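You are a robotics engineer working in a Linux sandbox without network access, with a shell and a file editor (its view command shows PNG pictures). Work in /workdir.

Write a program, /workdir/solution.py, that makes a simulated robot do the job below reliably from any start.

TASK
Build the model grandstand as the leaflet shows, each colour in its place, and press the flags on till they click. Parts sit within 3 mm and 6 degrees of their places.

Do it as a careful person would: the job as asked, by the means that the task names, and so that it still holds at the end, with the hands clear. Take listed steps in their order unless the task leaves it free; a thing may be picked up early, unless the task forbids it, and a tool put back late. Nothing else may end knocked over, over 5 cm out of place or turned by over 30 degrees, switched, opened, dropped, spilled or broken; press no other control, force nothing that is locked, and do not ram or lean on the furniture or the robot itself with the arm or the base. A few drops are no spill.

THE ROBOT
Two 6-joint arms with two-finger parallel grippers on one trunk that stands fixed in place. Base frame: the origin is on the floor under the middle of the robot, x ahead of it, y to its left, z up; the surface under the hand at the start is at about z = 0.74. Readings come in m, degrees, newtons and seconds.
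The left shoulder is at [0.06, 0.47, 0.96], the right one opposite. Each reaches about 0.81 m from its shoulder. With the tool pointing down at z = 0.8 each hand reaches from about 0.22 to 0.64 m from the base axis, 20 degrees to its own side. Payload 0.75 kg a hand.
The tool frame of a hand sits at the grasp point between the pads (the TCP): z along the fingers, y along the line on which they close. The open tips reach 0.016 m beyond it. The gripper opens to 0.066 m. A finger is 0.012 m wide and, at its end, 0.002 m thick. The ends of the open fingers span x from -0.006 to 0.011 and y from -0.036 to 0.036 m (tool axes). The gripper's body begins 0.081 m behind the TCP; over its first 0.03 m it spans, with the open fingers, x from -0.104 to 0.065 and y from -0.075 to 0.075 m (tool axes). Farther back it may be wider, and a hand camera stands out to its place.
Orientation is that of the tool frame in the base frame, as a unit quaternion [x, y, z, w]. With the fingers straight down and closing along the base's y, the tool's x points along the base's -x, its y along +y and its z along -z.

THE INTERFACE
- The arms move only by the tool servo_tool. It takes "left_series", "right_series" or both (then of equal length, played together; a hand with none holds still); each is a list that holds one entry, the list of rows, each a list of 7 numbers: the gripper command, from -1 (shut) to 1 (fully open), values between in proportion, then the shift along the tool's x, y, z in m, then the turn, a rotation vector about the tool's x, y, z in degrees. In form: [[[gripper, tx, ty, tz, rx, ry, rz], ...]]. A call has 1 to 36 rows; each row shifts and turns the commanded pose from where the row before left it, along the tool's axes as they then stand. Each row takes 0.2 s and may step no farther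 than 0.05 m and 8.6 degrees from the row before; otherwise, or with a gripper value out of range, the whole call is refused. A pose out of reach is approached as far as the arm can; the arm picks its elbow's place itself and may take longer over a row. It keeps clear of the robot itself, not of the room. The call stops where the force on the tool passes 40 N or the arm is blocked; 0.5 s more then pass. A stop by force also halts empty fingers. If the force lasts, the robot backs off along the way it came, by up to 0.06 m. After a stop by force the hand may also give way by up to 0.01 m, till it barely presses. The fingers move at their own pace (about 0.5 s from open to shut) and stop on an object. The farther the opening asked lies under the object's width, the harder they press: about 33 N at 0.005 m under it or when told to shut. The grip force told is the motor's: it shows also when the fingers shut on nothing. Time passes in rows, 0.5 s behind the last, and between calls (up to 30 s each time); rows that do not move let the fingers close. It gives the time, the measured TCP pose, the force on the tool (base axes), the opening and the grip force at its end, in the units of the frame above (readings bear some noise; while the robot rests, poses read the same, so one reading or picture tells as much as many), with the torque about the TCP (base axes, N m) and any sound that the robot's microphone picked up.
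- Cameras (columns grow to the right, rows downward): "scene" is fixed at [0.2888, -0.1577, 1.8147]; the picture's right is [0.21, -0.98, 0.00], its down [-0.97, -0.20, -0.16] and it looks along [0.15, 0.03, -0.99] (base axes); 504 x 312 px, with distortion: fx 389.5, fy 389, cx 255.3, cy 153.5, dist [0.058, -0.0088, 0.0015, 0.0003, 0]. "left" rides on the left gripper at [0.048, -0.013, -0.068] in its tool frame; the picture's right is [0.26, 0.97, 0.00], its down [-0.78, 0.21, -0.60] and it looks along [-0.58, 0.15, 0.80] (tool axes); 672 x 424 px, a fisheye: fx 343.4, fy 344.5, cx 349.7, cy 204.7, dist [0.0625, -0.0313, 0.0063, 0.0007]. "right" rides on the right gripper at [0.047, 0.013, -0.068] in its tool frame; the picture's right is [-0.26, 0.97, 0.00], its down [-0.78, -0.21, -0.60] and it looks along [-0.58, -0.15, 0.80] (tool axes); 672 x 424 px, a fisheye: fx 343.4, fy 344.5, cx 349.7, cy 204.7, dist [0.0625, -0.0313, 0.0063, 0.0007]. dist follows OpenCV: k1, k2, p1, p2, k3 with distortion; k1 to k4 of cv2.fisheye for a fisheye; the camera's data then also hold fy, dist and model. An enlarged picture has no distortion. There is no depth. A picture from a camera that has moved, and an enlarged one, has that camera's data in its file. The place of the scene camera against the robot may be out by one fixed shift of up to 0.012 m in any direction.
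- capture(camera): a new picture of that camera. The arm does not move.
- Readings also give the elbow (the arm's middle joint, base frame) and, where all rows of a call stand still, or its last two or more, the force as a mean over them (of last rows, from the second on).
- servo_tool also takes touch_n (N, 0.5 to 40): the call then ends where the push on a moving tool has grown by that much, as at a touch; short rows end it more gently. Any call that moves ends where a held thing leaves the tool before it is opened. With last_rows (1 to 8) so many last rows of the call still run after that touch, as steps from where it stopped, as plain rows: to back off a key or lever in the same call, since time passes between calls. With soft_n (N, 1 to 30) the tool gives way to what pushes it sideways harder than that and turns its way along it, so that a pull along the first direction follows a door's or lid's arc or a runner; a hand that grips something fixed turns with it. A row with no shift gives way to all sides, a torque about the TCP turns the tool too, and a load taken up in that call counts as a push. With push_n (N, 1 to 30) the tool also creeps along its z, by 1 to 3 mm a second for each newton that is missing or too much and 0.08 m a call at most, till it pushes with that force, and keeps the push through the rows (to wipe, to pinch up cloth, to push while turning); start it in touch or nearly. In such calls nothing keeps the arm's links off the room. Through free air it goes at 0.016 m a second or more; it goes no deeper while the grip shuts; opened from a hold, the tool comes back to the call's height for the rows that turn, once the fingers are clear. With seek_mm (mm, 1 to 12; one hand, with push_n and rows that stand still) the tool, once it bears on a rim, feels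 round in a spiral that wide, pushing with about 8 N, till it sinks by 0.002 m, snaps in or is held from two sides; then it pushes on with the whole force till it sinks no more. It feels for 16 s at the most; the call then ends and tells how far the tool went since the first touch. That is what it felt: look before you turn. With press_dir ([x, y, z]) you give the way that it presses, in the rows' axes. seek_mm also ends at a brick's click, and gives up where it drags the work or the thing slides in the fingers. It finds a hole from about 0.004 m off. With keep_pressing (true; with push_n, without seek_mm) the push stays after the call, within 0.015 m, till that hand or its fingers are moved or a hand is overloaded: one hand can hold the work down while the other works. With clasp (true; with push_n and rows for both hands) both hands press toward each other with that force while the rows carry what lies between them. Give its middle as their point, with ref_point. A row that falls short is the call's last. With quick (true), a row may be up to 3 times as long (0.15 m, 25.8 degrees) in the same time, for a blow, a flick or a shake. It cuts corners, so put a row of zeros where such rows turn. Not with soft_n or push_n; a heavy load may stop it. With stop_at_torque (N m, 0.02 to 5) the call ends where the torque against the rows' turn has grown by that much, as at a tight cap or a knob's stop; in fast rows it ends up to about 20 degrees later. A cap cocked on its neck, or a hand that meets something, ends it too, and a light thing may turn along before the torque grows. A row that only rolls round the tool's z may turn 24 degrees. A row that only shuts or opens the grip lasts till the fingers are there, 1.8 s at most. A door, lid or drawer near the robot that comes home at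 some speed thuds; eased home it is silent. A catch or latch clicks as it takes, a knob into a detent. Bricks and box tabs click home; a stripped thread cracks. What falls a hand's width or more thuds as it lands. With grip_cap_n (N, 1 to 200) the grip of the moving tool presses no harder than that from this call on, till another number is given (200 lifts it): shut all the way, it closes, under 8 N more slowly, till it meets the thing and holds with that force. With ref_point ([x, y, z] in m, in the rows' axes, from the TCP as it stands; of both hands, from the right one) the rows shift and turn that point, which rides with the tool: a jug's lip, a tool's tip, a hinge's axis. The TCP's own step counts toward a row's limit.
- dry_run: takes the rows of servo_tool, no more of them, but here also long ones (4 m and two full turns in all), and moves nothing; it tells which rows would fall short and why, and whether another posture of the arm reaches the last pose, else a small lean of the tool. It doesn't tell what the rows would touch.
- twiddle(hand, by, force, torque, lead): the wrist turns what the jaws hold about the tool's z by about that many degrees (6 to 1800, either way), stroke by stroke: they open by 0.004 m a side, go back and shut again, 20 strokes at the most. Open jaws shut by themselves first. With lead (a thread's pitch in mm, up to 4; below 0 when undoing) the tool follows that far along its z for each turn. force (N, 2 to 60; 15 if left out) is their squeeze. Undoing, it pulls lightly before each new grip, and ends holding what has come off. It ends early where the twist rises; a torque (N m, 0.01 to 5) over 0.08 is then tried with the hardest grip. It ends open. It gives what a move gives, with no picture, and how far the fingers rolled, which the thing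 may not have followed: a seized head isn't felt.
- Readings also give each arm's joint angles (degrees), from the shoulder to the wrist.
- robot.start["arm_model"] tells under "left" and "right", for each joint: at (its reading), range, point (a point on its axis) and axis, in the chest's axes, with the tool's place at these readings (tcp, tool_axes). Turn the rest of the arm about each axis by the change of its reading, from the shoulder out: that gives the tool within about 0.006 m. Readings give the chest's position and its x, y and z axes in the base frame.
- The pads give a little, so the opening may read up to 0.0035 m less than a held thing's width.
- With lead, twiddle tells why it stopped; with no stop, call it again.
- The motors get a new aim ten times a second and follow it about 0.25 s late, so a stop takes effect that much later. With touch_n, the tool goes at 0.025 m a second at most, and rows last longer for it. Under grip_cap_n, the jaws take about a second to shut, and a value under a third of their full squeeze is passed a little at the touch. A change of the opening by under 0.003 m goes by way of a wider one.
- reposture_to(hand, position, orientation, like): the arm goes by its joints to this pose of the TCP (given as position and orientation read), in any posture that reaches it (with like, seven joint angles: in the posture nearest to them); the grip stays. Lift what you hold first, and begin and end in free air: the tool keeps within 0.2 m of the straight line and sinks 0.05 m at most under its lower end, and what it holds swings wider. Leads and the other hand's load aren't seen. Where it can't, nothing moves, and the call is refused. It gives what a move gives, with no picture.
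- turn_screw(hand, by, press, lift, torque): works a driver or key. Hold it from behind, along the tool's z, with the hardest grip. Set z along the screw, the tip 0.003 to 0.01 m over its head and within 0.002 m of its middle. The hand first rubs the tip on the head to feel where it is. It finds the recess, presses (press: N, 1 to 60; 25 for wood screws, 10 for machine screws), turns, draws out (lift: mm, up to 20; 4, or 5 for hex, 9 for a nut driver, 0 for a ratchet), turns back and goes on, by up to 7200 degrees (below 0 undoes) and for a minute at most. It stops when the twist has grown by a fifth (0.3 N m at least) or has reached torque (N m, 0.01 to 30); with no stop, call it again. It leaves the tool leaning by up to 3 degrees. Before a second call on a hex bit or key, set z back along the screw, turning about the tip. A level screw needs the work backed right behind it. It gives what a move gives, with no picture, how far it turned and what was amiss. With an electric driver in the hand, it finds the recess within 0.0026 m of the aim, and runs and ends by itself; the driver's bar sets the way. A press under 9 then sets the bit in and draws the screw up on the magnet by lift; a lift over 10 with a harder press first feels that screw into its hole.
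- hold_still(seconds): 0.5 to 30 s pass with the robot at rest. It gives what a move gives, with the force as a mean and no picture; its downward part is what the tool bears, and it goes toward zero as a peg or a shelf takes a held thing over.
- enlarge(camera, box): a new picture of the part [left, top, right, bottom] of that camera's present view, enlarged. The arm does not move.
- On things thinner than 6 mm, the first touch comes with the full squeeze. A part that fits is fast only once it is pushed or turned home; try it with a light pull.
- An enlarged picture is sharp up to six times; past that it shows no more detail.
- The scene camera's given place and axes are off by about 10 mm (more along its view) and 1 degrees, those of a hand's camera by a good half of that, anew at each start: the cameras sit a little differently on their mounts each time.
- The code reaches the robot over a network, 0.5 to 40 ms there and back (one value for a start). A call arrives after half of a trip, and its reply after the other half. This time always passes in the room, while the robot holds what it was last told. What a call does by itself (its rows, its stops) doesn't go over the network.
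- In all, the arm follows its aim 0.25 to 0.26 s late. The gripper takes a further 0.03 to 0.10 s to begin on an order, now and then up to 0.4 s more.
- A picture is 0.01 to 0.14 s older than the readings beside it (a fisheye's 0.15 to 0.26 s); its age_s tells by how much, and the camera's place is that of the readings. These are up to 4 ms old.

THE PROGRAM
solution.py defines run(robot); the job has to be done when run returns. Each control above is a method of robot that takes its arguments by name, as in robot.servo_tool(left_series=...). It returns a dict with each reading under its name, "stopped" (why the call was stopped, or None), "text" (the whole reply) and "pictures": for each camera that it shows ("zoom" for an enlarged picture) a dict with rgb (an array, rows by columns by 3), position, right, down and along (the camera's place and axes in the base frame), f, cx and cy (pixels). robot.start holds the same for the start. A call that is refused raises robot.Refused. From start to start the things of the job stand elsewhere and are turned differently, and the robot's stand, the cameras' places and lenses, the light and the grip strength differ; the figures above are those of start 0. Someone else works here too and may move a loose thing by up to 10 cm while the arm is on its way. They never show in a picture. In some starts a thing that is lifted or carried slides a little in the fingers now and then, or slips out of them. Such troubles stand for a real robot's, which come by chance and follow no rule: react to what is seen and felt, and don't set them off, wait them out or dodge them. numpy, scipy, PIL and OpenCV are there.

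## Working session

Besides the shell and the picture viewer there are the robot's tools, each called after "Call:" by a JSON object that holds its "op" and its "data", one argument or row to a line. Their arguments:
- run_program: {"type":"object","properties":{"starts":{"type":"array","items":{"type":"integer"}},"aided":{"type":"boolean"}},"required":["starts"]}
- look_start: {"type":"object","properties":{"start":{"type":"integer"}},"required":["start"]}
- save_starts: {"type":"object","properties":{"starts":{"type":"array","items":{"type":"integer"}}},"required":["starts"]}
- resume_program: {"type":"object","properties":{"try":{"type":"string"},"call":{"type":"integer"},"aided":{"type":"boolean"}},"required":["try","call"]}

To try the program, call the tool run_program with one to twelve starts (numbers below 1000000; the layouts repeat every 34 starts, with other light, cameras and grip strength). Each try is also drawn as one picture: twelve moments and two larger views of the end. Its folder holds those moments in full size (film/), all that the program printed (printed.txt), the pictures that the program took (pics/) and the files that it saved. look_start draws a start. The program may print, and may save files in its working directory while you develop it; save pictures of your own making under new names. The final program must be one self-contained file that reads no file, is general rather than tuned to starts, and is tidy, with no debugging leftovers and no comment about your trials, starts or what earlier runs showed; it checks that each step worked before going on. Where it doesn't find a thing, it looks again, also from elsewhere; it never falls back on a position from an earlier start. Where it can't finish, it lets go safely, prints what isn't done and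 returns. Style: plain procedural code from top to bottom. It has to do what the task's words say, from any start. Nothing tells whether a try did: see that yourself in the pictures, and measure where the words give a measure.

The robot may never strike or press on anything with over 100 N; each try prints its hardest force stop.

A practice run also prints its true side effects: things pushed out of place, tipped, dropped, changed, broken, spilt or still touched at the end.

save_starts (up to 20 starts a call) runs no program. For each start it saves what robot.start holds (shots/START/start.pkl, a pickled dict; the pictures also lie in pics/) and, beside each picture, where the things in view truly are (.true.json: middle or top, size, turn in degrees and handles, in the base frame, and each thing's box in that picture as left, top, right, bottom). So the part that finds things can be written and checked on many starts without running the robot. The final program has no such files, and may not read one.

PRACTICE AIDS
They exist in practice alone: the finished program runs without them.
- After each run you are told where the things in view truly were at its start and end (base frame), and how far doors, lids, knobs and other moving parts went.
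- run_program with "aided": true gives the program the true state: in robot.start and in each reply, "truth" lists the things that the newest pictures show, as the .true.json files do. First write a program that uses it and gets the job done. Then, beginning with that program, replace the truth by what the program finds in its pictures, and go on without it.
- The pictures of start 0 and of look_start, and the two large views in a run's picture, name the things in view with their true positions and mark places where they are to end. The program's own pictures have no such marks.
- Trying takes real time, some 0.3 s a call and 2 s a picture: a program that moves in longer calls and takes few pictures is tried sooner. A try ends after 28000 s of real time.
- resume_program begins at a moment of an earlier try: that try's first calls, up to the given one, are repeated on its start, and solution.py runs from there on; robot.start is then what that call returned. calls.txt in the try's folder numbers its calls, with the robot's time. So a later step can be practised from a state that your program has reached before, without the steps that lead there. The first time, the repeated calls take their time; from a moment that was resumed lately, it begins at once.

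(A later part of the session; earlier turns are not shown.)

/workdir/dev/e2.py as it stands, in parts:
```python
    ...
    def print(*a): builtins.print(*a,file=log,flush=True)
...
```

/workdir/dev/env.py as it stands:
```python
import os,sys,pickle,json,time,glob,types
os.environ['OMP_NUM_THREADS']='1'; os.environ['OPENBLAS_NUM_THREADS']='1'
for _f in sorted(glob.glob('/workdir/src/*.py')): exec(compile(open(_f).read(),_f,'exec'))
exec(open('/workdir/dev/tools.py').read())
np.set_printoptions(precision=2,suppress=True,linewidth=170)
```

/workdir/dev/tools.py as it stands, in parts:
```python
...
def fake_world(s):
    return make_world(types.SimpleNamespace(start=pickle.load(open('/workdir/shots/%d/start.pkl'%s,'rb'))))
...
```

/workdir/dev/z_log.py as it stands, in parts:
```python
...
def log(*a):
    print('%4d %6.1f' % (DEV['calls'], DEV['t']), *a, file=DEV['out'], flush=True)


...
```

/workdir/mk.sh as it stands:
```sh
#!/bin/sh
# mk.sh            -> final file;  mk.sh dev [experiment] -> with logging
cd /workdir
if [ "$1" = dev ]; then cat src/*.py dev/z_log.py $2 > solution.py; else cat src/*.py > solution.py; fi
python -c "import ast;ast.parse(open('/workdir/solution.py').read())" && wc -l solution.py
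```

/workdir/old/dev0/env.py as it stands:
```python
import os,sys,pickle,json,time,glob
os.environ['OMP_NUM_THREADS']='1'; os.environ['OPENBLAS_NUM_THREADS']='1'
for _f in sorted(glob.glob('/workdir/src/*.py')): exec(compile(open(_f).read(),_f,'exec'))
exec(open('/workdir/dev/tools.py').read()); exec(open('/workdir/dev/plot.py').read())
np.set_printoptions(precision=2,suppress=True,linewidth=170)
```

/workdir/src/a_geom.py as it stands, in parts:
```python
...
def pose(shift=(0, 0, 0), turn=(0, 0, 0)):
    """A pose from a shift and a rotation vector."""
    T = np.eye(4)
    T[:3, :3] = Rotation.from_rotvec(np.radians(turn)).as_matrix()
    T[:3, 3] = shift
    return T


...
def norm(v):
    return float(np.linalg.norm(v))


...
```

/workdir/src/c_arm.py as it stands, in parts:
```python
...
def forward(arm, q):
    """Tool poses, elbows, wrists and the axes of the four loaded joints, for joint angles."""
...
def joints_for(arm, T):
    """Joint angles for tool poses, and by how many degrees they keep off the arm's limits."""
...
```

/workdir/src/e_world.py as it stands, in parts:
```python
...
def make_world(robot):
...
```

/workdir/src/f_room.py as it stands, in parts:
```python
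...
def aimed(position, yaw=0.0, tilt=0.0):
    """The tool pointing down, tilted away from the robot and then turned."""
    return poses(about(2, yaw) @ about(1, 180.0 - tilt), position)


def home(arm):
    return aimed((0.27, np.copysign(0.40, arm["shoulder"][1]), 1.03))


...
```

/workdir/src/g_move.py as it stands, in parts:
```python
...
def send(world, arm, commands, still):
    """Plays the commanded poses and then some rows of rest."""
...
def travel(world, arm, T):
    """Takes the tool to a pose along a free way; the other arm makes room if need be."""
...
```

View /tmp/m.png

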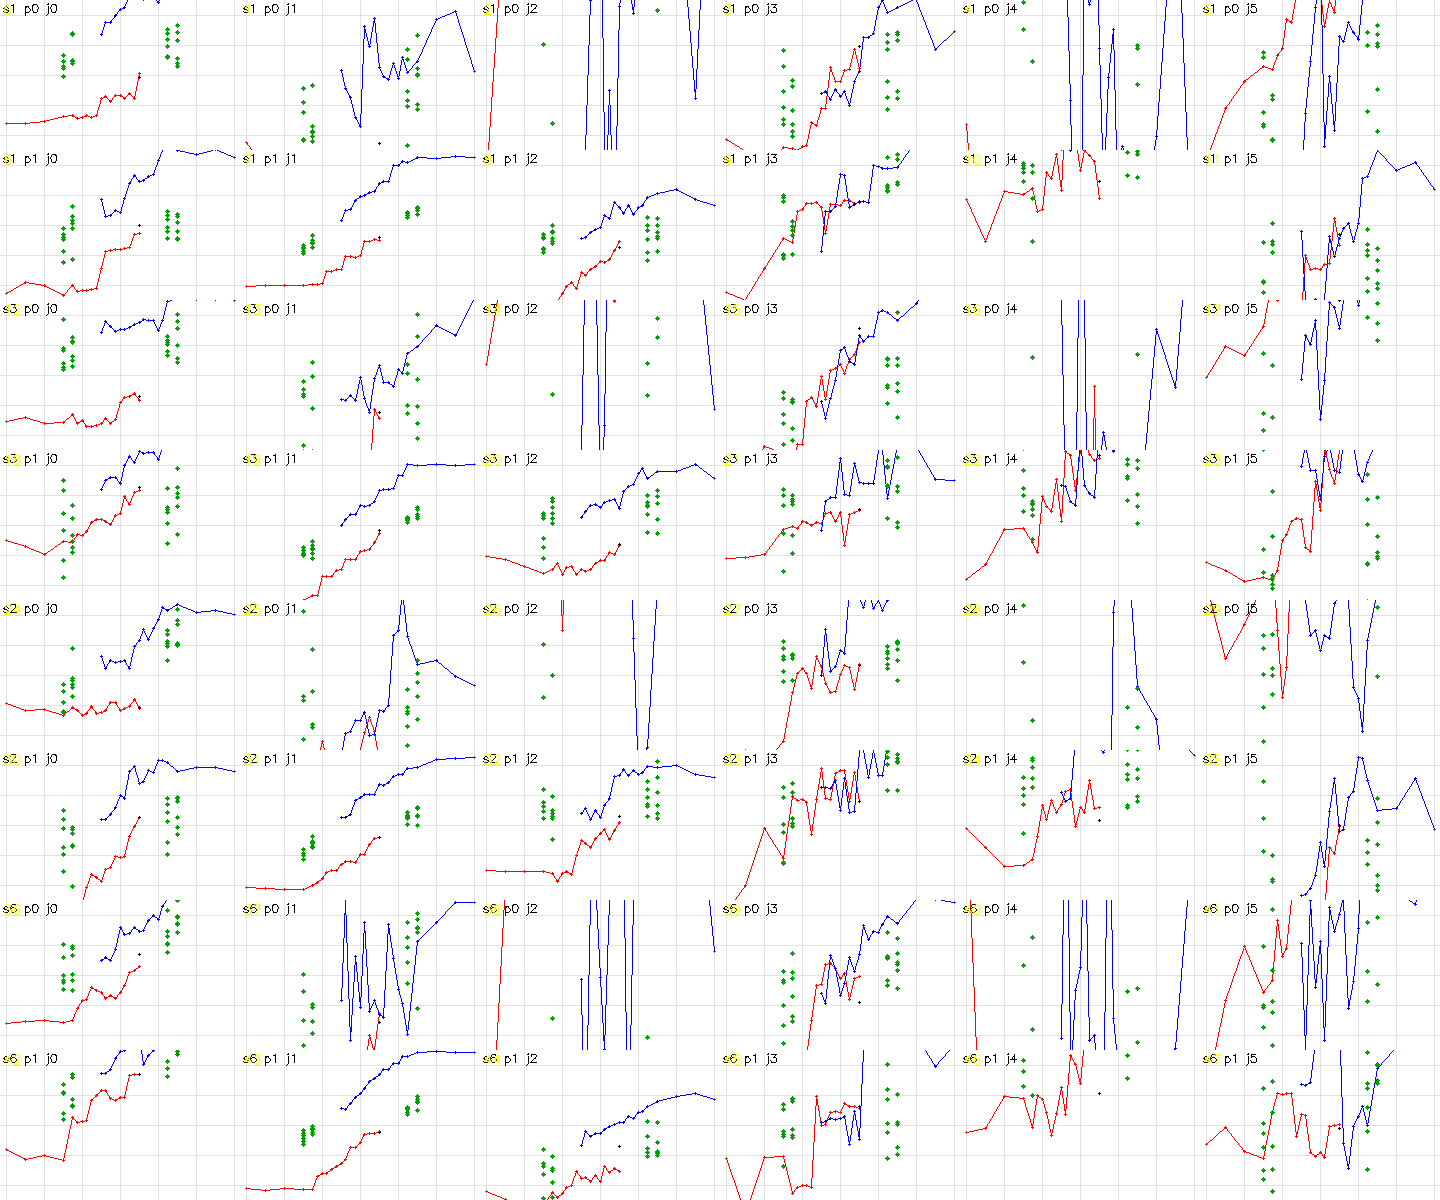

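```bash
cd /workdir; cat > /tmp/p.py <<'EOF'
exec(open('/workdir/dev/env.py').read())
w=fake_world(1); arm=w['arms'][1]; print(arm['bend'],arm['upper'],arm['fore'])
for s in (1,3,2,6):
    L=pickle.load(open('runs/017_start%d/L.pkl'%s,'rb')); arm=fake_world(s)['arms'][1]
    for p in (0,1):
        out=[]
        for l in L:
            if l['p']!=p: continue
            qr=np.delete(l['qr'],2)
            r=lambda q: norm(forward(arm,q)[2]-arm['shoulder'])*1000
            out.append(r(qr)-r(l['c']))
        if p==0 or s==3: print(s,p,' '.join('%.1f'%v for v in out))
L=pickle.load(open('runs/017_start3/L.pkl','rb'))
for l in L[62:104]: print(l['tag'],'%5.2f'%l['u'],l['rows'],np.delete(l['qr'],2),np.delete(l['qr'],2)-l['c'],np.array(l['F']))
EOF
python /tmp/p.py
```

```text
11.232290380720771 0.3058006540215374 0.29991900573321456
1 0 0.0 -0.8 -1.2 -1.2 -1.1 -0.7 -0.8 -1.7 -1.6 -1.8 -1.2 -1.5 -1.6 -1.3 -1.6 -1.4 -1.2 -1.4 -1.8 -1.1 -1.2 0.4 -0.4 -1.2 -0.9 -0.6 -0.8 -0.1 0.0 -0.6 -0.0 0.4 0.2 0.3 -1.4 -0.7 -0.3 -0.0 0.6 -0.2 -0.7 -1.1 0.2 -0.2 0.2 -0.4 -0.3 -0.6 0.2 0.0 -0.9 -0.7 -0.6 -0.7 -1.2 -0.7 -0.7 -0.6 0.4 -0.1 0.6 0.1 0.5
3 0 -0.3 -0.4 -0.5 -1.0 -0.9 -0.4 -1.0 -1.0 -0.9 -1.6 -1.8 -1.3 -1.5 -2.2 -2.6 -1.8 -2.4 -0.1 -0.9 -1.3 -0.2 -0.0 -0.1 -0.5 -0.8 -1.2 -1.2 -0.1 -0.2 -0.1 -0.5 -0.7 -1.3 0.1 0.3 -0.5 -0.7 -0.6 0.2 -2.0 0.1 -0.7 -1.5 -1.3 0.5 -1.8 -1.2 -1.5 -1.6 -1.8 -0.8 -1.0 -0.9 -0.1 0.2 -0.2 0.3 -0.2 0.2 0.5 0.5 0.1 0.5
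3 1 -3.5 -3.0 -2.1 -1.6 -1.3 -1.2 -1.0 -0.9 -1.2 -1.0 -0.9 -0.8 -0.6 -0.5 -0.4 -0.2 -0.5 -0.3 -0.6 -0.6 -0.2 -0.7 -1.3 -1.8 -2.1 -2.2 -2.0 -2.1 -2.2 -2.4 -1.7 -1.9 -2.0 -2.1 -2.3 -2.4 -2.5 -2.7 -2.8 -1.7 -3.6 -0.9 -3.6 -1.0 -3.9 -0.7 -3.9 -0.5 -3.2 -0.5 -3.6 -0.7 -2.7 -1.0 -3.5 -1.3 -2.8 -0.2 -2.8 -0.3 -2.7 0.1 -2.3
2 0 -1.2 -0.8 -1.1 -2.0 -2.0 -0.6 -0.4 -0.6 -2.2 -1.4 -2.0 -2.2 -1.9 -2.0 -0.9 -0.6 -1.4 -1.5 -2.6 -2.7 -1.2 -1.1 -0.3 -0.0 0.1 0.3 0.3 -0.2 -1.3 -1.3 -1.4 -1.4 -0.6 -0.6 -0.6 -1.1 -1.1 -1.0 -0.5 -1.0 -0.4 -1.7 0.1 -0.3 0.1 -0.6 -0.1 -1.2 -1.4 -0.5 -0.4 -1.7 -0.2 -0.5 -0.1 -0.9 -0.0 -1.7 -0.5 -0.5 -1.4 -0.7 -0.0
6 0 -0.3 -0.3 -1.0 -0.5 -0.6 -0.7 -0.7 -0.8 -0.8 -1.3 -0.7 -0.6 -2.2 -1.4 -1.6 -0.9 -0.6 -1.4 -0.7 -0.6 -0.2 -0.5 -0.6 -0.8 -1.7 -0.5 -0.4 -0.2 -0.2 -0.2 -0.1 -0.1 -0.1 0.0 -0.1 -0.1 -0.0 0.0 -0.1 -0.2 0.0 -0.2 -0.2 -1.4 -0.1 -0.4 -0.3 -0.0 -0.3 -0.1 0.0 0.1 0.0 0.1 0.0 0.0 0.0 -0.8 -0.0 0.1 0.0 -0.4 -0.2
flip -1.50 4 [ 53.7  59.8  12.7 -12.1  96.   51.4] [ 0.5   2.27 -3.51 -0.05  2.53 -0.13] [-1.5 -2.8  1.5]
 -3.00 4 [ 18.9   7.5 103.5   1.9  57.1 -12.6] [0.44 0.87 0.93 0.17 0.21 0.33] [ 0.9  1.1 -4.7]
up -2.50 1 [ 18.8   7.5 103.5   2.   57.2 -12.8] [0.26 0.46 0.79 0.2  0.24 0.07] [-2.2 -0.8 -4.4]
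up -2.00 1 [ 18.8   7.5 103.4   1.9  57.4 -12.8] [0.18 0.05 0.55 0.03 0.37 0.01] [-1.  -0.4 -1.8]
up -1.50 1 [ 18.8   7.5 103.4   2.1  57.3 -12.7] [ 0.1  -0.36  0.41  0.16  0.2   0.05] [-2.8 -1.  -0.1]
up -1.25 1 [ 18.8   7.6 103.4   2.1  57.3 -12.7] [ 0.06 -0.47  0.34  0.13  0.16  0.02] [-0.9 -0.6  1.9]
up -1.12 1 [ 18.9   7.6 103.4   2.1  57.3 -12.7] [ 0.14 -0.57  0.31  0.11  0.15  0.01] [ 0.9 -1.   3.2]
up -1.00 1 [ 18.9   8.1 103.4   2.1  57.4 -12.7] [ 0.12 -0.17  0.27  0.09  0.23 -0.01] [-4.  -2.6 -0.3]
up -0.88 1 [ 18.9   8.1 103.4   2.1  57.5 -12.7] [ 0.1  -0.28  0.24  0.08  0.31 -0.02] [-1.6  0.1  1.6]
up -0.75 1 [ 19.    8.1 103.5   2.1  57.5 -12.6] [ 0.18 -0.38  0.3   0.06  0.29  0.06] [0.3 0.8 3.6]
up -0.62 1 [ 19.    8.2 103.5   2.2  57.5 -12.6] [ 0.16 -0.38  0.27  0.14  0.28  0.05] [-0.8 -0.6  2.8]
up -0.50 1 [ 19.    8.3 103.5   2.2  57.3 -12.6] [ 0.14 -0.38  0.23  0.12  0.06  0.03] [ 0.6 -0.5  3.6]
up -0.38 1 [ 19.    8.5 103.5   2.2  57.7 -12.6] [ 0.12 -0.29  0.2   0.11  0.44  0.02] [-3.6 -1.   0.5]
up -0.25 1 [ 19.    8.5 103.5   2.2  57.7 -12.6] [ 0.1  -0.39  0.16  0.09  0.42  0.  ] [-0.5 -1.1  2.9]
up -0.12 1 [ 19.    8.5 103.5   2.2  57.5 -12.5] [ 0.08 -0.49  0.13  0.07  0.21  0.09] [ 2.7 -1.2  3.3]
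up  0.00 1 [ 19.    8.8 103.5   2.2  57.7 -12.5] [ 0.06 -0.29  0.09  0.05  0.39  0.07] [-1.7 -1.6  1.6]
up  0.12 1 [ 19.    8.9 103.5   2.2  57.7 -12.4] [ 0.04 -0.3   0.06  0.04  0.37  0.16] [-1.9 -0.7  0.9]
up  0.25 1 [ 19.    8.9 103.6   2.2  57.7 -12.4] [ 0.02 -0.4   0.12  0.02  0.35  0.14] [-0.2 -0.4  3.3]
up  0.38 1 [ 19.1   9.  103.6   2.2  57.6 -12.4] [ 0.1  -0.4   0.09  0.    0.24  0.13] [0.7 0.4 4.2]
up  0.50 1 [ 19.1   9.3 103.7   2.2  57.7 -12.3] [ 0.08 -0.2   0.15 -0.02  0.32  0.21] [-2.3 -1.   1.5]
hold  0.50 1 [ 19.2   9.4 103.7   2.2  57.7 -12.3] [ 0.18 -0.1   0.15 -0.02  0.32  0.21] [-3.2 -1.8  0.7]
  3.00 4 [ 19.6  11.2 104.3   2.4  57.8 -11.7] [ 0.18 -0.35  0.05 -0.17  0.07  0.51] [ 0.9 -0.7  2.6]
down  2.50 1 [ 19.6  11.2 104.3   2.4  58.1 -11.7] [ 0.26  0.06  0.19 -0.1   0.44  0.57] [-2.6 -1.5  0.5]
down  2.00 1 [ 19.6  11.2 104.3   2.6  58.  -12.2] [0.34 0.47 0.33 0.17 0.41 0.13] [ 0.6 -0.2 -1.3]
down  1.50 1 [ 19.5  11.2 104.3   2.6  57.9 -12.4] [ 0.32  0.88  0.47  0.24  0.38 -0.01] [ 0.2  0.2 -4. ]
down  1.25 1 [ 19.5  11.2 104.3   2.3  57.9 -12.4] [ 0.36  1.08  0.54 -0.02  0.41  0.02] [ 2.1 -0.3 -4.3]
down  1.12 1 [ 19.4  10.9 104.3   2.5  57.9 -12.4] [0.28 0.88 0.58 0.2  0.43 0.04] [ 3.7  2.  -3.2]
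down  1.00 1 [ 19.3  10.9 104.2   2.5  57.9 -12.4] [0.2  0.99 0.51 0.21 0.45 0.05] [ 1.1  1.4 -4.7]
down  0.88 1 [ 19.3  10.5 104.2   2.4  57.7 -12.4] [0.22 0.69 0.55 0.13 0.27 0.07] [ 5.9  2.8 -2.5]
down  0.75 1 [ 19.3  10.5 104.2   2.4  57.7 -12.4] [0.24 0.79 0.58 0.15 0.28 0.08] [ 6.5  1.9 -2.2]
down  0.62 1 [ 19.3  10.5 104.2   2.4  57.7 -12.4] [0.26 0.89 0.62 0.17 0.3  0.1 ] [ 0.7  0.4 -4.6]
down  0.50 1 [ 19.3  10.5 104.    2.4  57.9 -12.4] [0.28 1.   0.45 0.18 0.52 0.11] [-0.4  1.1 -5.6]
down  0.38 1 [ 19.3  10.2 104.    2.3  57.6 -12.4] [0.3  0.8  0.49 0.1  0.24 0.13] [ 5.8  2.8 -1.9]
down  0.25 1 [ 19.3  10.1 104.    2.3  57.6 -12.4] [0.32 0.8  0.52 0.12 0.25 0.14] [ 7.8  2.8 -2.8]
down  0.12 1 [ 19.2  10.1 104.    2.3  57.6 -12.4] [0.24 0.9  0.56 0.14 0.27 0.16] [ 5.2  1.  -4.6]
down  0.00 1 [ 19.2  10.  104.    2.3  57.8 -12.4] [0.26 0.91 0.59 0.15 0.49 0.17] [ 0.8  0.2 -5.1]
down -0.12 1 [ 19.2   9.8 104.    2.3  57.5 -12.4] [0.28 0.81 0.63 0.17 0.21 0.19] [ 6.6  2.1 -1.3]
down -0.25 1 [ 19.2   9.8 104.    2.3  57.5 -12.4] [0.3  0.91 0.66 0.19 0.22 0.2 ] [ 3.2  1.7 -3.9]
down -0.38 1 [ 19.2   9.7 104.    2.3  57.5 -12.4] [0.32 0.91 0.7  0.21 0.24 0.22] [ 4.1  1.7 -4. ]
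down -0.50 1 [ 19.2   9.5 104.    2.1  57.5 -12.4] [0.34 0.82 0.73 0.02 0.26 0.23] [ 6.1  3.  -3.5]
flip  1.25 1 [ 19.2   9.6 104.2   2.4  57.5 -12.4] [ 0.06 -0.52  0.44  0.08  0.01  0.02] [-1.6 -0.6  1.6]
flip -1.25 1 [ 19.    8.9 104.    2.1  57.5 -12.4] [0.26 0.83 0.94 0.13 0.36 0.32] [ 1.8  0.2 -4.5]
```

```bash
cd /workdir; cat > dev/x3.py <<'EOF'
def experiment(robot):
    world=make_world(robot); world['kit']['known']=False
    arm=world['arms'][1]
    travel(world,world['arms'][0],home(world['arms'][0]))
    def show(tag,r): log(tag,np.delete(r['right_joint angles'],2),r['right_position'],r['right_ft_force'],r['right_ft_torque'])
    Z=[1,0,0,0,0,0,0]
    for pi,T in enumerate((aimed((0.455,-0.005,0.93),0,15),aimed((0.45,-0.33,0.93),30,10))):
        travel(world,arm,T)
        for k in range(8): show('zero',robot.servo_tool(right_series=[[Z]]))
        for k in range(8): show('tiny',robot.servo_tool(right_series=[[[1,0,0,1e-6*(-1)**k,0,0,0]]]))
        for k in range(8): show('0.1mm',robot.servo_tool(right_series=[[[1,0,0,1e-4*(-1)**k,0,0,0]]]))
        for k in range(8): show('0.5mm',robot.servo_tool(right_series=[[[1,0,0,5e-4*(-1)**k,0,0,0]]]))
        for k in range(8): show('0.1deg',robot.servo_tool(right_series=[[[1,0,0,0,0,0,0.1*(-1)**k]]]))
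        for k in range(8): show('0.5mm+3',robot.servo_tool(right_series=[[[1,0,0,5e-4*(-1)**k,0,0,0]]+[Z]*3]))
        for k in range(4): show('hold',robot.hold_still(seconds=0.5))
EOF
./mk.sh dev dev/x3.py
```

```text
1907 solution.py
```

Call:
{"op": "run_program", "data": {
  "starts": [3]
}}

```text
start 3: the program ran to its end; ended at 101 s after 107 calls; force stops 0; side effects: none; picture: runs/018_start3/film.png
truly, at the start (base frame, m): stepped frame middle [0.545, -0.255, 0.78], turned -90.0 degrees; stepped frame middle [0.545, -0.307, 0.78], turned -90.0 degrees; stepped frame middle [0.545, -0.359, 0.78], turned -90.0 degrees; seat row middle [0.35, 0.23, 0.755], turned 85.0 degrees; spectator figure middle [0.476, -0.562, 0.754], turned 177.0 degrees; seat row middle [0.268, 0.252, 0.753], turned 89.0 degrees; spectator figure middle [0.352, -0.225, 0.76], turned 158.0 degrees; seat row middle [0.42, 0.205, 0.755], turned -90.0 degrees; spectator figure middle [0.284, -0.407, 0.76], turned -29.0 degrees; wall panel middle [0.45, -0.365, 0.796], turned -90.0 degrees; advert board middle [0.388, -0.43, 0.762], turned -90.0 degrees; advert board middle [0.388, -0.295, 0.762], turned -90.0 degrees; roof post middle [0.515, -0.42, 0.806], turned -90.0 degrees; roof post middle [0.515, -0.472, 0.806], turned -90.0 degrees; roof post middle [0.57, -0.42, 0.806], turned -90.0 degrees; roof post middle [0.57, -0.472, 0.806], turned -90.0 degrees
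truly, at the end (base frame, m): stepped frame middle [0.545, -0.255, 0.78], turned -90.0 degrees; stepped frame middle [0.545, -0.307, 0.78], turned -90.0 degrees; stepped frame middle [0.545, -0.359, 0.78], turned -90.0 degrees; seat row middle [0.35, 0.23, 0.755], turned 85.0 degrees; spectator figure middle [0.476, -0.562, 0.754], turned 177.0 degrees; seat row middle [0.268, 0.252, 0.753], turned 89.0 degrees; spectator figure middle [0.352, -0.225, 0.76], turned 158.0 degrees; seat row middle [0.42, 0.205, 0.755], turned -90.0 degrees; spectator figure middle [0.284, -0.407, 0.76], turned -29.0 degrees; wall panel middle [0.45, -0.365, 0.796], turned -90.0 degrees; advert board middle [0.388, -0.43, 0.762], turned -90.0 degrees; advert board middle [0.388, -0.295, 0.762], turned -90.0 degrees; roof post middle [0.515, -0.42, 0.806], turned -90.0 degrees; roof post middle [0.515, -0.472, 0.806], turned -90.0 degrees; roof post middle [0.57, -0.42, 0.806], turned -90.0 degrees; roof post middle [0.57, -0.472, 0.806], turned -90.0 degrees
```

```bash
cd /workdir; grep -v drive runs/018_start3/log.txt | cut -c12-140
```

```text
 zero [ 53.8  54.1  28.4 -12.1  88.5  53.1] [0.4521, -0.0061, 0.9339] [-10.0, -14.2, -3.0] [-0.01, 0.09, 0.05]
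 zero [ 53.8  54.1  28.4 -12.1  88.5  53.1] [0.4521, -0.0061, 0.9339] [-9.0, -13.8, -1.9] [0.02, 0.11, 0.0]
 zero [ 53.8  54.1  28.4 -12.1  88.5  53.1] [0.4522, -0.006, 0.9339] [-9.3, -12.8, -2.4] [-0.02, 0.17, -0.01]
 zero [ 53.8  54.1  28.4 -12.1  88.5  53.1] [0.4522, -0.0059, 0.9339] [-9.1, -12.3, -1.9] [-0.05, 0.1, -0.02]
 zero [ 53.8  54.2  28.3 -12.1  88.5  53.1] [0.4522, -0.0059, 0.9339] [-9.1, -11.8, -1.3] [0.01, 0.09, 0.03]
 zero [ 53.8  54.2  28.3 -12.1  88.5  53.1] [0.4522, -0.0058, 0.9339] [-8.3, -11.1, -1.1] [-0.02, 0.09, 0.05]
 zero [ 53.8  54.2  28.3 -12.1  88.5  53.1] [0.4522, -0.0057, 0.9339] [-7.3, -11.1, -1.0] [-0.01, 0.11, 0.01]
 zero [ 53.8  54.2  28.3 -12.1  88.5  53.1] [0.4523, -0.0057, 0.9339] [-7.6, -12.2, -0.7] [-0.01, 0.1, 0.03]
 tiny [ 53.8  54.2  28.3 -12.1  88.5  53.1] [0.4522, -0.0056, 0.9337] [-6.5, -9.7, -1.0] [-0.01, 0.12, 0.04]
 tiny [ 53.8  54.2  28.2 -12.1  88.5  53.1] [0.4522, -0.0056, 0.9337] [-7.1, -9.6, -0.3] [0.05, 0.06, 0.03]
 tiny [ 53.8  54.2  28.2 -12.1  88.5  53.1] [0.4522, -0.0056, 0.9337] [-6.5, -9.4, -1.7] [0.03, 0.08, 0.0]
 tiny [ 53.8  54.2  28.2 -12.1  88.5  53.1] [0.4522, -0.0055, 0.9336] [-6.6, -8.9, -0.2] [0.02, 0.08, -0.01]
 tiny [ 53.8  54.2  28.2 -12.1  88.5  53.1] [0.4522, -0.0055, 0.9336] [-6.3, -8.8, -0.9] [0.0, 0.1, 0.01]
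 tiny [ 53.8  54.3  28.2 -12.1  88.5  53.1] [0.4522, -0.0054, 0.9336] [-5.9, -8.4, -1.0] [0.01, 0.05, 0.0]
 tiny [ 53.8  54.3  28.2 -12.1  88.5  53.1] [0.4522, -0.0054, 0.9335] [-6.2, -7.2, -0.8] [0.02, 0.11, 0.0]
 tiny [ 53.8  54.3  28.2 -12.1  88.5  53.1] [0.4522, -0.0054, 0.9335] [-5.9, -7.1, -1.3] [0.0, 0.11, 0.02]
 0.1mm [ 53.8  54.6  27.5 -12.1  88.7  53.1] [0.4528, -0.0048, 0.9336] [-11.1, -15.4, -2.7] [0.19, -0.1, 0.05]
 0.1mm [ 53.8  54.6  27.5 -12.1  88.7  53.1] [0.4528, -0.0047, 0.9336] [-10.6, -15.5, -3.0] [0.19, -0.1, 0.08]
 0.1mm [ 53.8  54.9  27.1 -12.1  88.8  53.1] [0.453, -0.0042, 0.9328] [-11.5, -15.4, -3.3] [0.18, -0.11, 0.03]
 0.1mm [ 53.8  54.9  27.1 -12.1  88.8  53.1] [0.453, -0.0042, 0.9328] [-9.1, -12.8, -3.3] [0.14, -0.06, 0.05]
 0.1mm [ 53.8  54.9  27.1 -12.2  88.8  53.1] [0.453, -0.0042, 0.9328] [-9.2, -12.1, -1.3] [0.17, -0.08, 0.08]
 0.1mm [ 53.8  54.9  27.1 -12.2  88.8  53.1] [0.453, -0.0041, 0.9328] [-8.5, -11.6, -2.3] [0.19, -0.11, 0.03]
 0.1mm [ 53.8  54.9  27.1 -12.2  88.8  53.1] [0.453, -0.0041, 0.9328] [-8.3, -11.6, -0.4] [0.19, -0.09, 0.04]
 0.1mm [ 53.8  54.9  27.1 -12.2  88.7  53.1] [0.4532, -0.0039, 0.9327] [0.9, 2.7, 2.9] [-0.13, 0.17, -0.06]
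 0.5mm [ 53.8  54.9  27.1 -12.2  88.7  53.1] [0.4532, -0.0039, 0.9326] [-3.2, -3.8, 0.2] [-0.01, 0.04, -0.01]
 0.5mm [ 53.8  54.9  27.1 -12.2  88.7  53.1] [0.4532, -0.0039, 0.9325] [-2.8, -4.2, 0.7] [-0.05, 0.1, 0.01]
 0.5mm [ 53.8  54.9  27.1 -12.2  88.7  53.1] [0.4532, -0.0039, 0.9324] [-2.4, -3.7, 0.1] [-0.01, 0.06, -0.03]
 0.5mm [ 53.8  55.   27.1 -12.2  88.7  53.1] [0.4532, -0.0039, 0.9323] [-6.9, -9.6, -1.7] [0.18, -0.06, 0.05]
 0.5mm [ 53.8  54.9  27.1 -12.2  88.7  53.1] [0.4534, -0.0039, 0.9324] [-1.8, -1.9, 2.1] [-0.12, 0.16, 0.0]
 0.5mm [ 53.8  55.   27.1 -12.2  88.7  53.1] [0.4534, -0.0039, 0.9323] [-5.6, -7.4, -0.7] [0.05, -0.02, 0.07]
 0.5mm [ 53.8  55.   27.1 -12.2  88.7  53.1] [0.4534, -0.0039, 0.9323] [-5.2, -8.1, -0.7] [0.1, -0.02, 0.02]
 0.5mm [ 53.8  55.   27.1 -12.2  88.7  53.1] [0.4534, -0.0039, 0.9322] [-5.7, -7.3, -1.3] [0.09, -0.02, 0.05]
 0.1deg [ 53.8  55.   27.1 -12.2  88.7  53.1] [0.4534, -0.0039, 0.9322] [-4.3, -6.0, -0.6] [0.09, -0.08, 0.02]
 0.1deg [ 53.8  55.   27.  -12.2  88.7  53.1] [0.4535, -0.0039, 0.9321] [-3.1, -7.2, -0.2] [0.09, -0.02, 0.01]
 0.1deg [ 53.8  55.   27.  -12.2  88.7  53.1] [0.4535, -0.0039, 0.9321] [-4.4, -5.4, -1.0] [0.07, -0.07, 0.03]
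 0.1deg [ 53.8  55.   27.  -12.2  88.7  53.1] [0.4535, -0.0039, 0.932] [-4.6, -5.6, -0.7] [0.1, -0.01, 0.02]
 0.1deg [ 53.8  55.   27.  -12.2  88.7  53.1] [0.4535, -0.0039, 0.932] [-4.8, -6.2, -0.4] [0.07, -0.04, 0.01]
 0.1deg [ 53.8  55.   27.  -12.2  88.7  53.1] [0.4535, -0.0039, 0.9319] [-4.8, -5.2, -0.5] [0.07, -0.03, -0.01]
 0.1deg [ 53.8  55.   27.  -12.2  88.7  53.1] [0.4535, -0.0039, 0.9319] [-4.1, -5.4, 0.0] [0.09, -0.05, 0.03]
 0.1deg [ 53.8  55.1  27.  -12.2  88.7  53.1] [0.4534, -0.0038, 0.9317] [-4.0, -4.5, -0.3] [0.09, 0.0, 0.03]
 0.5mm+3 [ 53.8  55.1  27.  -12.2  88.8  53.1] [0.4534, -0.0038, 0.9316] [-3.5, -5.3, -0.3] [0.1, -0.02, 0.01]
 0.5mm+3 [ 53.8  55.1  27.  -12.2  88.8  53.1] [0.4534, -0.0038, 0.9315] [-3.3, -4.5, -0.6] [0.09, -0.01, 0.02]
 0.5mm+3 [ 53.8  55.1  27.  -12.2  88.8  53.1] [0.4534, -0.0038, 0.9314] [-2.2, -4.8, -0.3] [0.07, 0.0, 0.0]
 0.5mm+3 [ 53.8  55.1  27.  -12.2  88.8  53.1] [0.4534, -0.0038, 0.9313] [-3.0, -3.9, -0.2] [0.04, -0.02, 0.01]
 0.5mm+3 [ 53.8  55.1  27.  -12.2  88.8  53.1] [0.4534, -0.0038, 0.9312] [-2.7, -2.8, 0.7] [0.03, -0.02, 0.01]
 0.5mm+3 [ 53.8  55.1  27.  -12.2  88.8  53.1] [0.4533, -0.0039, 0.9311] [-3.0, -4.2, -0.1] [0.03, -0.01, 0.0]
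 0.5mm+3 [ 53.8  55.1  27.  -12.2  88.8  53.1] [0.4533, -0.0039, 0.931] [-2.4, -3.2, 0.5] [0.09, -0.02, 0.05]
 0.5mm+3 [ 53.8  55.2  27.  -12.2  88.8  53.1] [0.4533, -0.0039, 0.931] [-1.6, -3.0, 0.2] [0.01, -0.03, -0.01]
 hold [ 53.8  55.2  27.  -12.2  88.8  53.1] [0.4533, -0.0039, 0.9309] [-3.3, -3.4, -0.6] [0.06, 0.01, -0.04]
 hold [ 53.8  55.2  27.  -12.2  88.8  53.1] [0.4533, -0.0039, 0.9308] [-3.1, -3.3, -0.4] [0.03, -0.02, 0.0]
 hold [ 53.8  55.2  27.  -12.2  88.8  53.1] [0.4533, -0.0039, 0.9307] [-2.4, -2.8, 0.1] [0.07, -0.01, -0.01]
 hold [ 53.8  55.2  26.9 -12.2  88.8  53.1] [0.4533, -0.0039, 0.9307] [-2.2, -3.6, 0.1] [0.05, 0.0, 0.01]
 zero [ 18.6   9.8 103.5   2.5  57.1 -12.7] [0.4545, -0.3296, 0.93] [8.5, 3.5, -2.1] [-0.07, -0.06, 0.02]
 zero [ 18.6   9.8 103.5   2.5  57.1 -12.7] [0.4544, -0.3297, 0.93] [8.8, 3.6, -0.8] [-0.07, -0.08, 0.02]
 zero [ 18.6   9.8 103.6   2.5  57.1 -12.7] [0.4543, -0.3297, 0.93] [7.9, 3.4, -1.5] [-0.06, -0.04, 0.03]
 zero [ 18.6   9.7 103.6   2.5  57.1 -12.7] [0.4542, -0.3298, 0.93] [8.2, 2.4, -1.3] [-0.04, -0.04, -0.02]
 zero [ 18.6   9.7 103.6   2.5  57.1 -12.7] [0.4542, -0.3298, 0.9301] [8.3, 2.6, -1.1] [-0.08, -0.08, -0.01]
 zero [ 18.6   9.7 103.6   2.5  57.1 -12.7] [0.4541, -0.3299, 0.9301] [7.7, 2.8, -2.1] [-0.03, -0.03, 0.03]
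 zero [ 18.6   9.7 103.6   2.5  57.1 -12.7] [0.454, -0.3299, 0.93] [7.3, 2.8, -1.9] [-0.04, -0.07, -0.01]
 zero [ 18.6   9.7 103.6   2.5  57.1 -12.7] [0.454, -0.3299, 0.9301] [6.8, 1.6, -0.9] [-0.04, -0.05, -0.02]
 tiny [ 18.6   9.7 103.7   2.5  57.1 -12.7] [0.4539, -0.33, 0.9301] [6.6, 2.8, -1.3] [-0.05, -0.03, 0.0]
 tiny [ 18.6   9.6 103.7   2.5  57.1 -12.7] [0.4539, -0.33, 0.9301] [6.8, 1.4, -1.0] [-0.06, -0.07, 0.01]
 tiny [ 18.6   9.6 103.7   2.5  57.1 -12.7] [0.4538, -0.33, 0.9302] [6.5, 2.0, -1.9] [-0.04, -0.06, -0.01]
 tiny [ 18.6   9.6 103.7   2.5  57.1 -12.7] [0.4538, -0.3301, 0.9302] [5.9, 1.9, -1.7] [-0.08, -0.05, 0.01]
 tiny [ 18.6   9.6 103.7   2.5  57.1 -12.7] [0.4537, -0.3301, 0.9303] [5.1, 2.9, -1.2] [-0.09, -0.02, -0.02]
 tiny [ 18.6   9.6 103.7   2.5  57.1 -12.7] [0.4537, -0.3301, 0.9303] [6.7, 2.9, -1.5] [-0.05, -0.06, 0.02]
 tiny [ 18.6   9.6 103.7   2.5  57.1 -12.7] [0.4536, -0.3302, 0.9303] [6.0, 2.3, -0.7] [-0.03, -0.02, 0.0]
 tiny [ 18.6   9.6 103.7   2.5  57.1 -12.7] [0.4536, -0.3302, 0.9304] [5.9, 1.6, -2.0] [-0.04, -0.01, 0.03]
 0.1mm [ 18.6   9.6 103.7   2.5  57.1 -12.7] [0.4535, -0.3302, 0.9304] [5.3, 2.0, -2.1] [-0.05, -0.06, 0.02]
 0.1mm [ 18.6   9.5 103.8   2.5  57.1 -12.7] [0.4535, -0.3302, 0.9305] [7.6, 1.8, -0.6] [-0.03, 0.0, -0.02]
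 0.1mm [ 18.6   9.5 103.8   2.5  57.1 -12.7] [0.4531, -0.3302, 0.9306] [7.1, 2.5, -1.5] [-0.05, 0.02, 0.0]
 0.1mm [ 18.6   9.5 103.8   2.5  57.1 -12.7] [0.453, -0.3302, 0.9306] [8.0, 1.9, -0.6] [-0.01, -0.04, 0.03]
 0.1mm [ 18.6   9.5 103.8   2.5  57.1 -12.7] [0.453, -0.3303, 0.9306] [7.0, 2.6, -1.3] [0.0, -0.04, 0.03]
 0.1mm [ 18.6   9.5 103.8   2.5  57.1 -12.7] [0.4529, -0.3303, 0.9307] [7.3, 2.0, -1.2] [-0.03, -0.02, 0.01]
 0.1mm [ 18.6   9.5 103.8   2.5  57.1 -12.7] [0.4528, -0.3303, 0.9307] [6.3, 1.4, -1.8] [-0.01, -0.04, 0.01]
 0.1mm [ 18.6   9.5 103.8   2.5  57.1 -12.7] [0.4528, -0.3303, 0.9307] [6.4, 2.6, -0.5] [-0.06, 0.0, -0.01]
 0.5mm [ 18.6   9.4 103.8   2.5  57.1 -12.7] [0.4528, -0.3303, 0.9308] [3.3, 0.8, -1.9] [-0.06, 0.08, 0.04]
 0.5mm [ 18.6   9.4 103.8   2.5  57.1 -12.7] [0.4528, -0.3303, 0.9308] [2.9, 0.9, -0.9] [-0.03, 0.1, 0.01]
 0.5mm [ 18.6   9.4 103.8   2.5  57.1 -12.7] [0.4528, -0.3303, 0.9309] [4.1, 1.1, -0.8] [-0.09, 0.11, 0.03]
 0.5mm [ 18.6   9.4 103.8   2.5  57.1 -12.7] [0.4528, -0.3303, 0.9309] [6.2, 1.9, -1.9] [-0.02, -0.1, -0.01]
 0.5mm [ 18.6   9.4 103.9   2.5  57.1 -12.7] [0.4527, -0.3303, 0.931] [7.2, 2.4, 0.3] [-0.09, 0.1, 0.0]
 0.5mm [ 18.6   9.4 103.9   2.5  57.1 -12.7] [0.4527, -0.3303, 0.931] [2.1, 1.6, -2.5] [0.04, -0.18, -0.02]
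 0.5mm [ 18.6   9.4 103.9   2.5  57.1 -12.7] [0.4527, -0.3303, 0.9311] [2.0, 0.6, -2.4] [0.02, -0.15, 0.0]
 0.5mm [ 18.6   9.4 103.8   2.5  57.1 -12.7] [0.4531, -0.3304, 0.9312] [2.6, 1.5, -2.6] [0.04, -0.16, -0.03]
 0.1deg [ 18.6   9.4 103.8   2.5  57.1 -12.7] [0.4531, -0.3304, 0.9313] [3.1, 1.9, -1.9] [0.02, -0.19, -0.02]
 0.1deg [ 18.6   9.4 103.8   2.5  57.1 -12.7] [0.4531, -0.3304, 0.9314] [1.9, 1.3, -2.1] [-0.01, 0.02, 0.0]
 0.1deg [ 18.6   9.4 103.8   2.5  57.1 -12.7] [0.4531, -0.3304, 0.9314] [2.4, 1.1, -2.2] [0.01, -0.04, -0.01]
 0.1deg [ 18.6   9.3 103.8   2.5  57.1 -12.7] [0.4532, -0.3304, 0.9315] [2.5, 1.3, -1.2] [-0.03, -0.03, 0.0]
 0.1deg [ 18.6   9.3 103.8   2.5  57.1 -12.7] [0.4532, -0.3304, 0.9316] [2.5, 0.4, -0.9] [-0.04, -0.01, 0.0]
 0.1deg [ 18.6   9.3 103.8   2.5  57.1 -12.7] [0.4532, -0.3304, 0.9316] [3.1, 0.9, -2.0] [-0.02, 0.0, 0.01]
 0.1deg [ 18.6   9.3 103.8   2.5  57.1 -12.7] [0.4532, -0.3304, 0.9317] [2.2, 1.9, -1.4] [-0.01, 0.03, 0.02]
 0.1deg [ 18.6   9.3 103.8   2.5  57.1 -12.7] [0.4532, -0.3304, 0.9317] [2.6, 0.9, -1.4] [0.01, -0.01, 0.0]
 0.5mm+3 [ 18.6   9.3 103.8   2.5  57.1 -12.7] [0.453, -0.3301, 0.9318] [2.8, 1.2, -0.8] [-0.03, -0.02, -0.01]
 0.5mm+3 [ 18.6   9.3 103.8   2.5  57.1 -12.7] [0.453, -0.3301, 0.9319] [2.0, -0.1, -0.8] [-0.04, -0.01, -0.02]
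 0.5mm+3 [ 18.6   9.3 103.8   2.5  57.1 -12.7] [0.453, -0.3301, 0.932] [1.5, 1.5, -2.0] [-0.02, -0.02, 0.01]
 0.5mm+3 [ 18.6   9.3 103.8   2.5  57.1 -12.7] [0.453, -0.3301, 0.9321] [2.4, -0.3, -0.6] [-0.02, -0.02, 0.01]
 0.5mm+3 [ 18.6   9.3 103.8   2.5  57.1 -12.7] [0.453, -0.3301, 0.9322] [1.9, 0.6, -0.9] [-0.01, -0.03, 0.01]
 0.5mm+3 [ 18.6   9.3 103.8   2.5  57.1 -12.7] [0.453, -0.33, 0.9322] [1.7, 0.9, -0.6] [0.0, -0.03, 0.0]
 0.5mm+3 [ 18.6   9.2 103.8   2.5  57.1 -12.7] [0.453, -0.3301, 0.9323] [4.0, 1.9, -0.1] [-0.03, 0.07, 0.02]
 0.5mm+3 [ 18.5   9.2 103.9   2.5  57.1 -12.7] [0.4529, -0.3301, 0.9323] [3.6, 1.2, -0.3] [-0.04, 0.05, 0.0]
 hold [ 18.5   9.2 103.9   2.5  57.1 -12.7] [0.4529, -0.3301, 0.9323] [3.9, 1.7, 0.4] [-0.04, 0.06, -0.02]
 hold [ 18.5   9.2 103.9   2.5  57.1 -12.7] [0.4528, -0.3302, 0.9323] [3.4, 1.7, 0.5] [0.0, 0.04, -0.01]
 hold [ 18.5   9.2 103.9   2.5  57.1 -12.7] [0.4528, -0.3302, 0.9323] [4.0, 1.1, -0.3] [-0.01, 0.02, -0.01]
 hold [ 18.5   9.2 103.9   2.5  57.1 -12.7] [0.4527, -0.3302, 0.9323] [4.0, 1.4, -0.9] [-0.02, 0.01, 0.02]
 cpu 1
```

```bash
cd /workdir; cat > dev/x3.py <<'EOF'
def experiment(robot):
    world=make_world(robot); world['kit']['known']=False
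    arm=world['arms'][1]; L={}
    travel(world,world['arms'][0],home(world['arms'][0]))
    T=aimed((0.06+0.565,-0.47,0.97),0,0)
    travel(world,arm,T)
    def rad(q): return norm(forward(arm,q)[2]-arm['shoulder'])*1000
    def go(tag,Cs,still=0):
        r=send(world,arm,Cs,still); C=Cs[-1]
        L.setdefault(tag,[]).append((rad(joints_for(arm,C)[0]),rad(np.delete(r['right_joint angles'],2)),r['right_ft_force'][0]))
    C=arm['command']
    for k in range(40): C=pose((-1e-4,0,0))@C; go('in 0.1',[C])
    for k in range(20): C=pose((0.0003,0,0))@C; go('out 0.3',[C])
    for k in range(20): C=pose((0,0,-1e-3))@C; go('down 1',[C])
    for k in range(15): C=pose((0,0,-4e-3))@C; go('down 4',[C])
    for k in range(15): C=pose((0,0,4e-3))@C; go('up 4, +0.02',[C,pose((0,0,2e-5))@C,C,pose((0,0,2e-5))@C])
    for k in range(20): C=C@pose(turn=(0,0,1)); go('spin 1',[C])
    for k,v in L.items():
        v=np.array(v); log(k,'cmd %.1f'%v[0,0]); log(' '.join('%.1f'%x for x in v[:,1]-v[:,0])); log('F',' '.join('%.0f'%x for x in v[:,2]))
EOF
./mk.sh dev dev/x3.py
```

```text
1911 solution.py
```

Call:
{"op": "run_program", "data": {
  "starts": [3]
}}

```text
start 3: the program ran to its end; ended at 114 s after 132 calls; force stops 0; side effects: none; picture: runs/019_start3/film.png
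truly, at the start (base frame, m): stepped frame middle [0.545, -0.255, 0.78], turned -90.0 degrees; stepped frame middle [0.545, -0.307, 0.78], turned -90.0 degrees; stepped frame middle [0.545, -0.359, 0.78], turned -90.0 degrees; seat row middle [0.35, 0.23, 0.755], turned 85.0 degrees; spectator figure middle [0.476, -0.562, 0.754], turned 177.0 degrees; seat row middle [0.268, 0.252, 0.753], turned 89.0 degrees; spectator figure middle [0.352, -0.225, 0.76], turned 158.0 degrees; seat row middle [0.42, 0.205, 0.755], turned -90.0 degrees; spectator figure middle [0.284, -0.407, 0.76], turned -29.0 degrees; wall panel middle [0.45, -0.365, 0.796], turned -90.0 degrees; advert board middle [0.388, -0.43, 0.762], turned -90.0 degrees; advert board middle [0.388, -0.295, 0.762], turned -90.0 degrees; roof post middle [0.515, -0.42, 0.806], turned -90.0 degrees; roof post middle [0.515, -0.472, 0.806], turned -90.0 degrees; roof post middle [0.57, -0.42, 0.806], turned -90.0 degrees; roof post middle [0.57, -0.472, 0.806], turned -90.0 degrees
truly, at the end (base frame, m): stepped frame middle [0.545, -0.255, 0.78], turned -90.0 degrees; stepped frame middle [0.545, -0.307, 0.78], turned -90.0 degrees; stepped frame middle [0.545, -0.359, 0.78], turned -90.0 degrees; seat row middle [0.35, 0.23, 0.755], turned 85.0 degrees; spectator figure middle [0.476, -0.562, 0.754], turned 177.0 degrees; seat row middle [0.268, 0.252, 0.753], turned 89.0 degrees; spectator figure middle [0.352, -0.225, 0.76], turned 158.0 degrees; seat row middle [0.42, 0.205, 0.755], turned -90.0 degrees; spectator figure middle [0.284, -0.407, 0.76], turned -29.0 degrees; wall panel middle [0.45, -0.365, 0.796], turned -90.0 degrees; advert board middle [0.388, -0.43, 0.762], turned -90.0 degrees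; advert board middle [0.388, -0.295, 0.762], turned -90.0 degrees; roof post middle [0.515, -0.42, 0.806], turned -90.0 degrees; roof post middle [0.515, -0.472, 0.806], turned -90.0 degrees; roof post middle [0.57, -0.42, 0.806], turned -90.0 degrees; roof post middle [0.57, -0.472, 0.806], turned -90.0 degrees
```

```bash
cd /workdir; cut -c12-240 runs/019_start3/log.txt
```

```text
    drive l 19 free miss [ 0.3 -0.5 -1.6] 0.43 F [ 6.6 -2.8  3.4] w 66.0
    drive r 15 free miss [-2.1 -1.1  2.9] 0.50 F [-16.9   0.9  -3.8] w 66.0
 in 0.1 cmd 603.0
 -0.6 -0.5 -0.0 0.1 0.2 0.3 0.4 0.5 0.2 0.3 0.3 0.4 0.5 0.0 0.1 0.2 0.3 0.4 0.4 0.5 0.1 0.1 0.2 0.3 0.4 0.5 0.7 0.8 0.5 0.6 -0.1 0.1 0.2 0.3 0.4 0.5 0.6 0.7 0.8 0.6
 F -17 -16 -17 -6 -2 -3 -3 -2 9 9 9 8 7 13 13 10 10 9 9 6 17 17 16 15 16 12 -3 -3 18 16 18 6 6 7 6 7 6 6 7 23
 out 0.3 cmd 599.6
 0.4 0.2 -0.1 0.1 0.6 0.4 0.1 -0.2 0.8 0.4 0.1 0.1 0.5 0.2 -0.1 0.5 0.2 0.5 0.2 -0.0
 F 12 13 12 -5 -11 -10 -4 -4 -17 -6 -5 -16 -14 -16 -7 -13 -13 -11 -11 -11
 down 1 cmd 604.6
 0.3 0.6 0.9 0.3 0.9 0.9 0.6 0.3 0.7 0.9 0.3 0.7 0.9 1.1 0.9 0.9 0.6 0.9 0.9 1.2
 F -1 -0 4 10 -5 8 13 16 10 15 21 8 19 20 22 22 24 17 24 20
 down 4 cmd 596.8
 1.4 1.5 1.1 0.8 1.0 0.6 0.9 1.1 1.1 0.1 0.2 -0.2 0.1 0.1 -0.0
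 F 25 24 26 26 25 23 23 23 22 25 24 24 21 19 19
 up 4, +0.02 cmd 582.1
 -1.0 -1.2 -1.9 -1.4 -1.8 -1.0 -1.7 -1.9 -2.1 -0.9 -0.8 -1.3 -0.2 -0.7 -0.5
 F 2 -0 2 1 2 -2 2 3 -0 -4 -8 -6 -6 -14 -17
 spin 1 cmd 598.1
 -0.5 0.5 0.1 -0.5 -0.6 -0.5 0.6 -0.2 -0.1 -0.1 -0.0 0.1 -0.1 -0.1 0.3 0.9 0.5 0.5 0.5 -0.0
 F 2 4 10 -12 4 -7 -19 12 -4 -15 -11 -15 10 -2 -16 -19 7 7 7 13
 cpu 2
```

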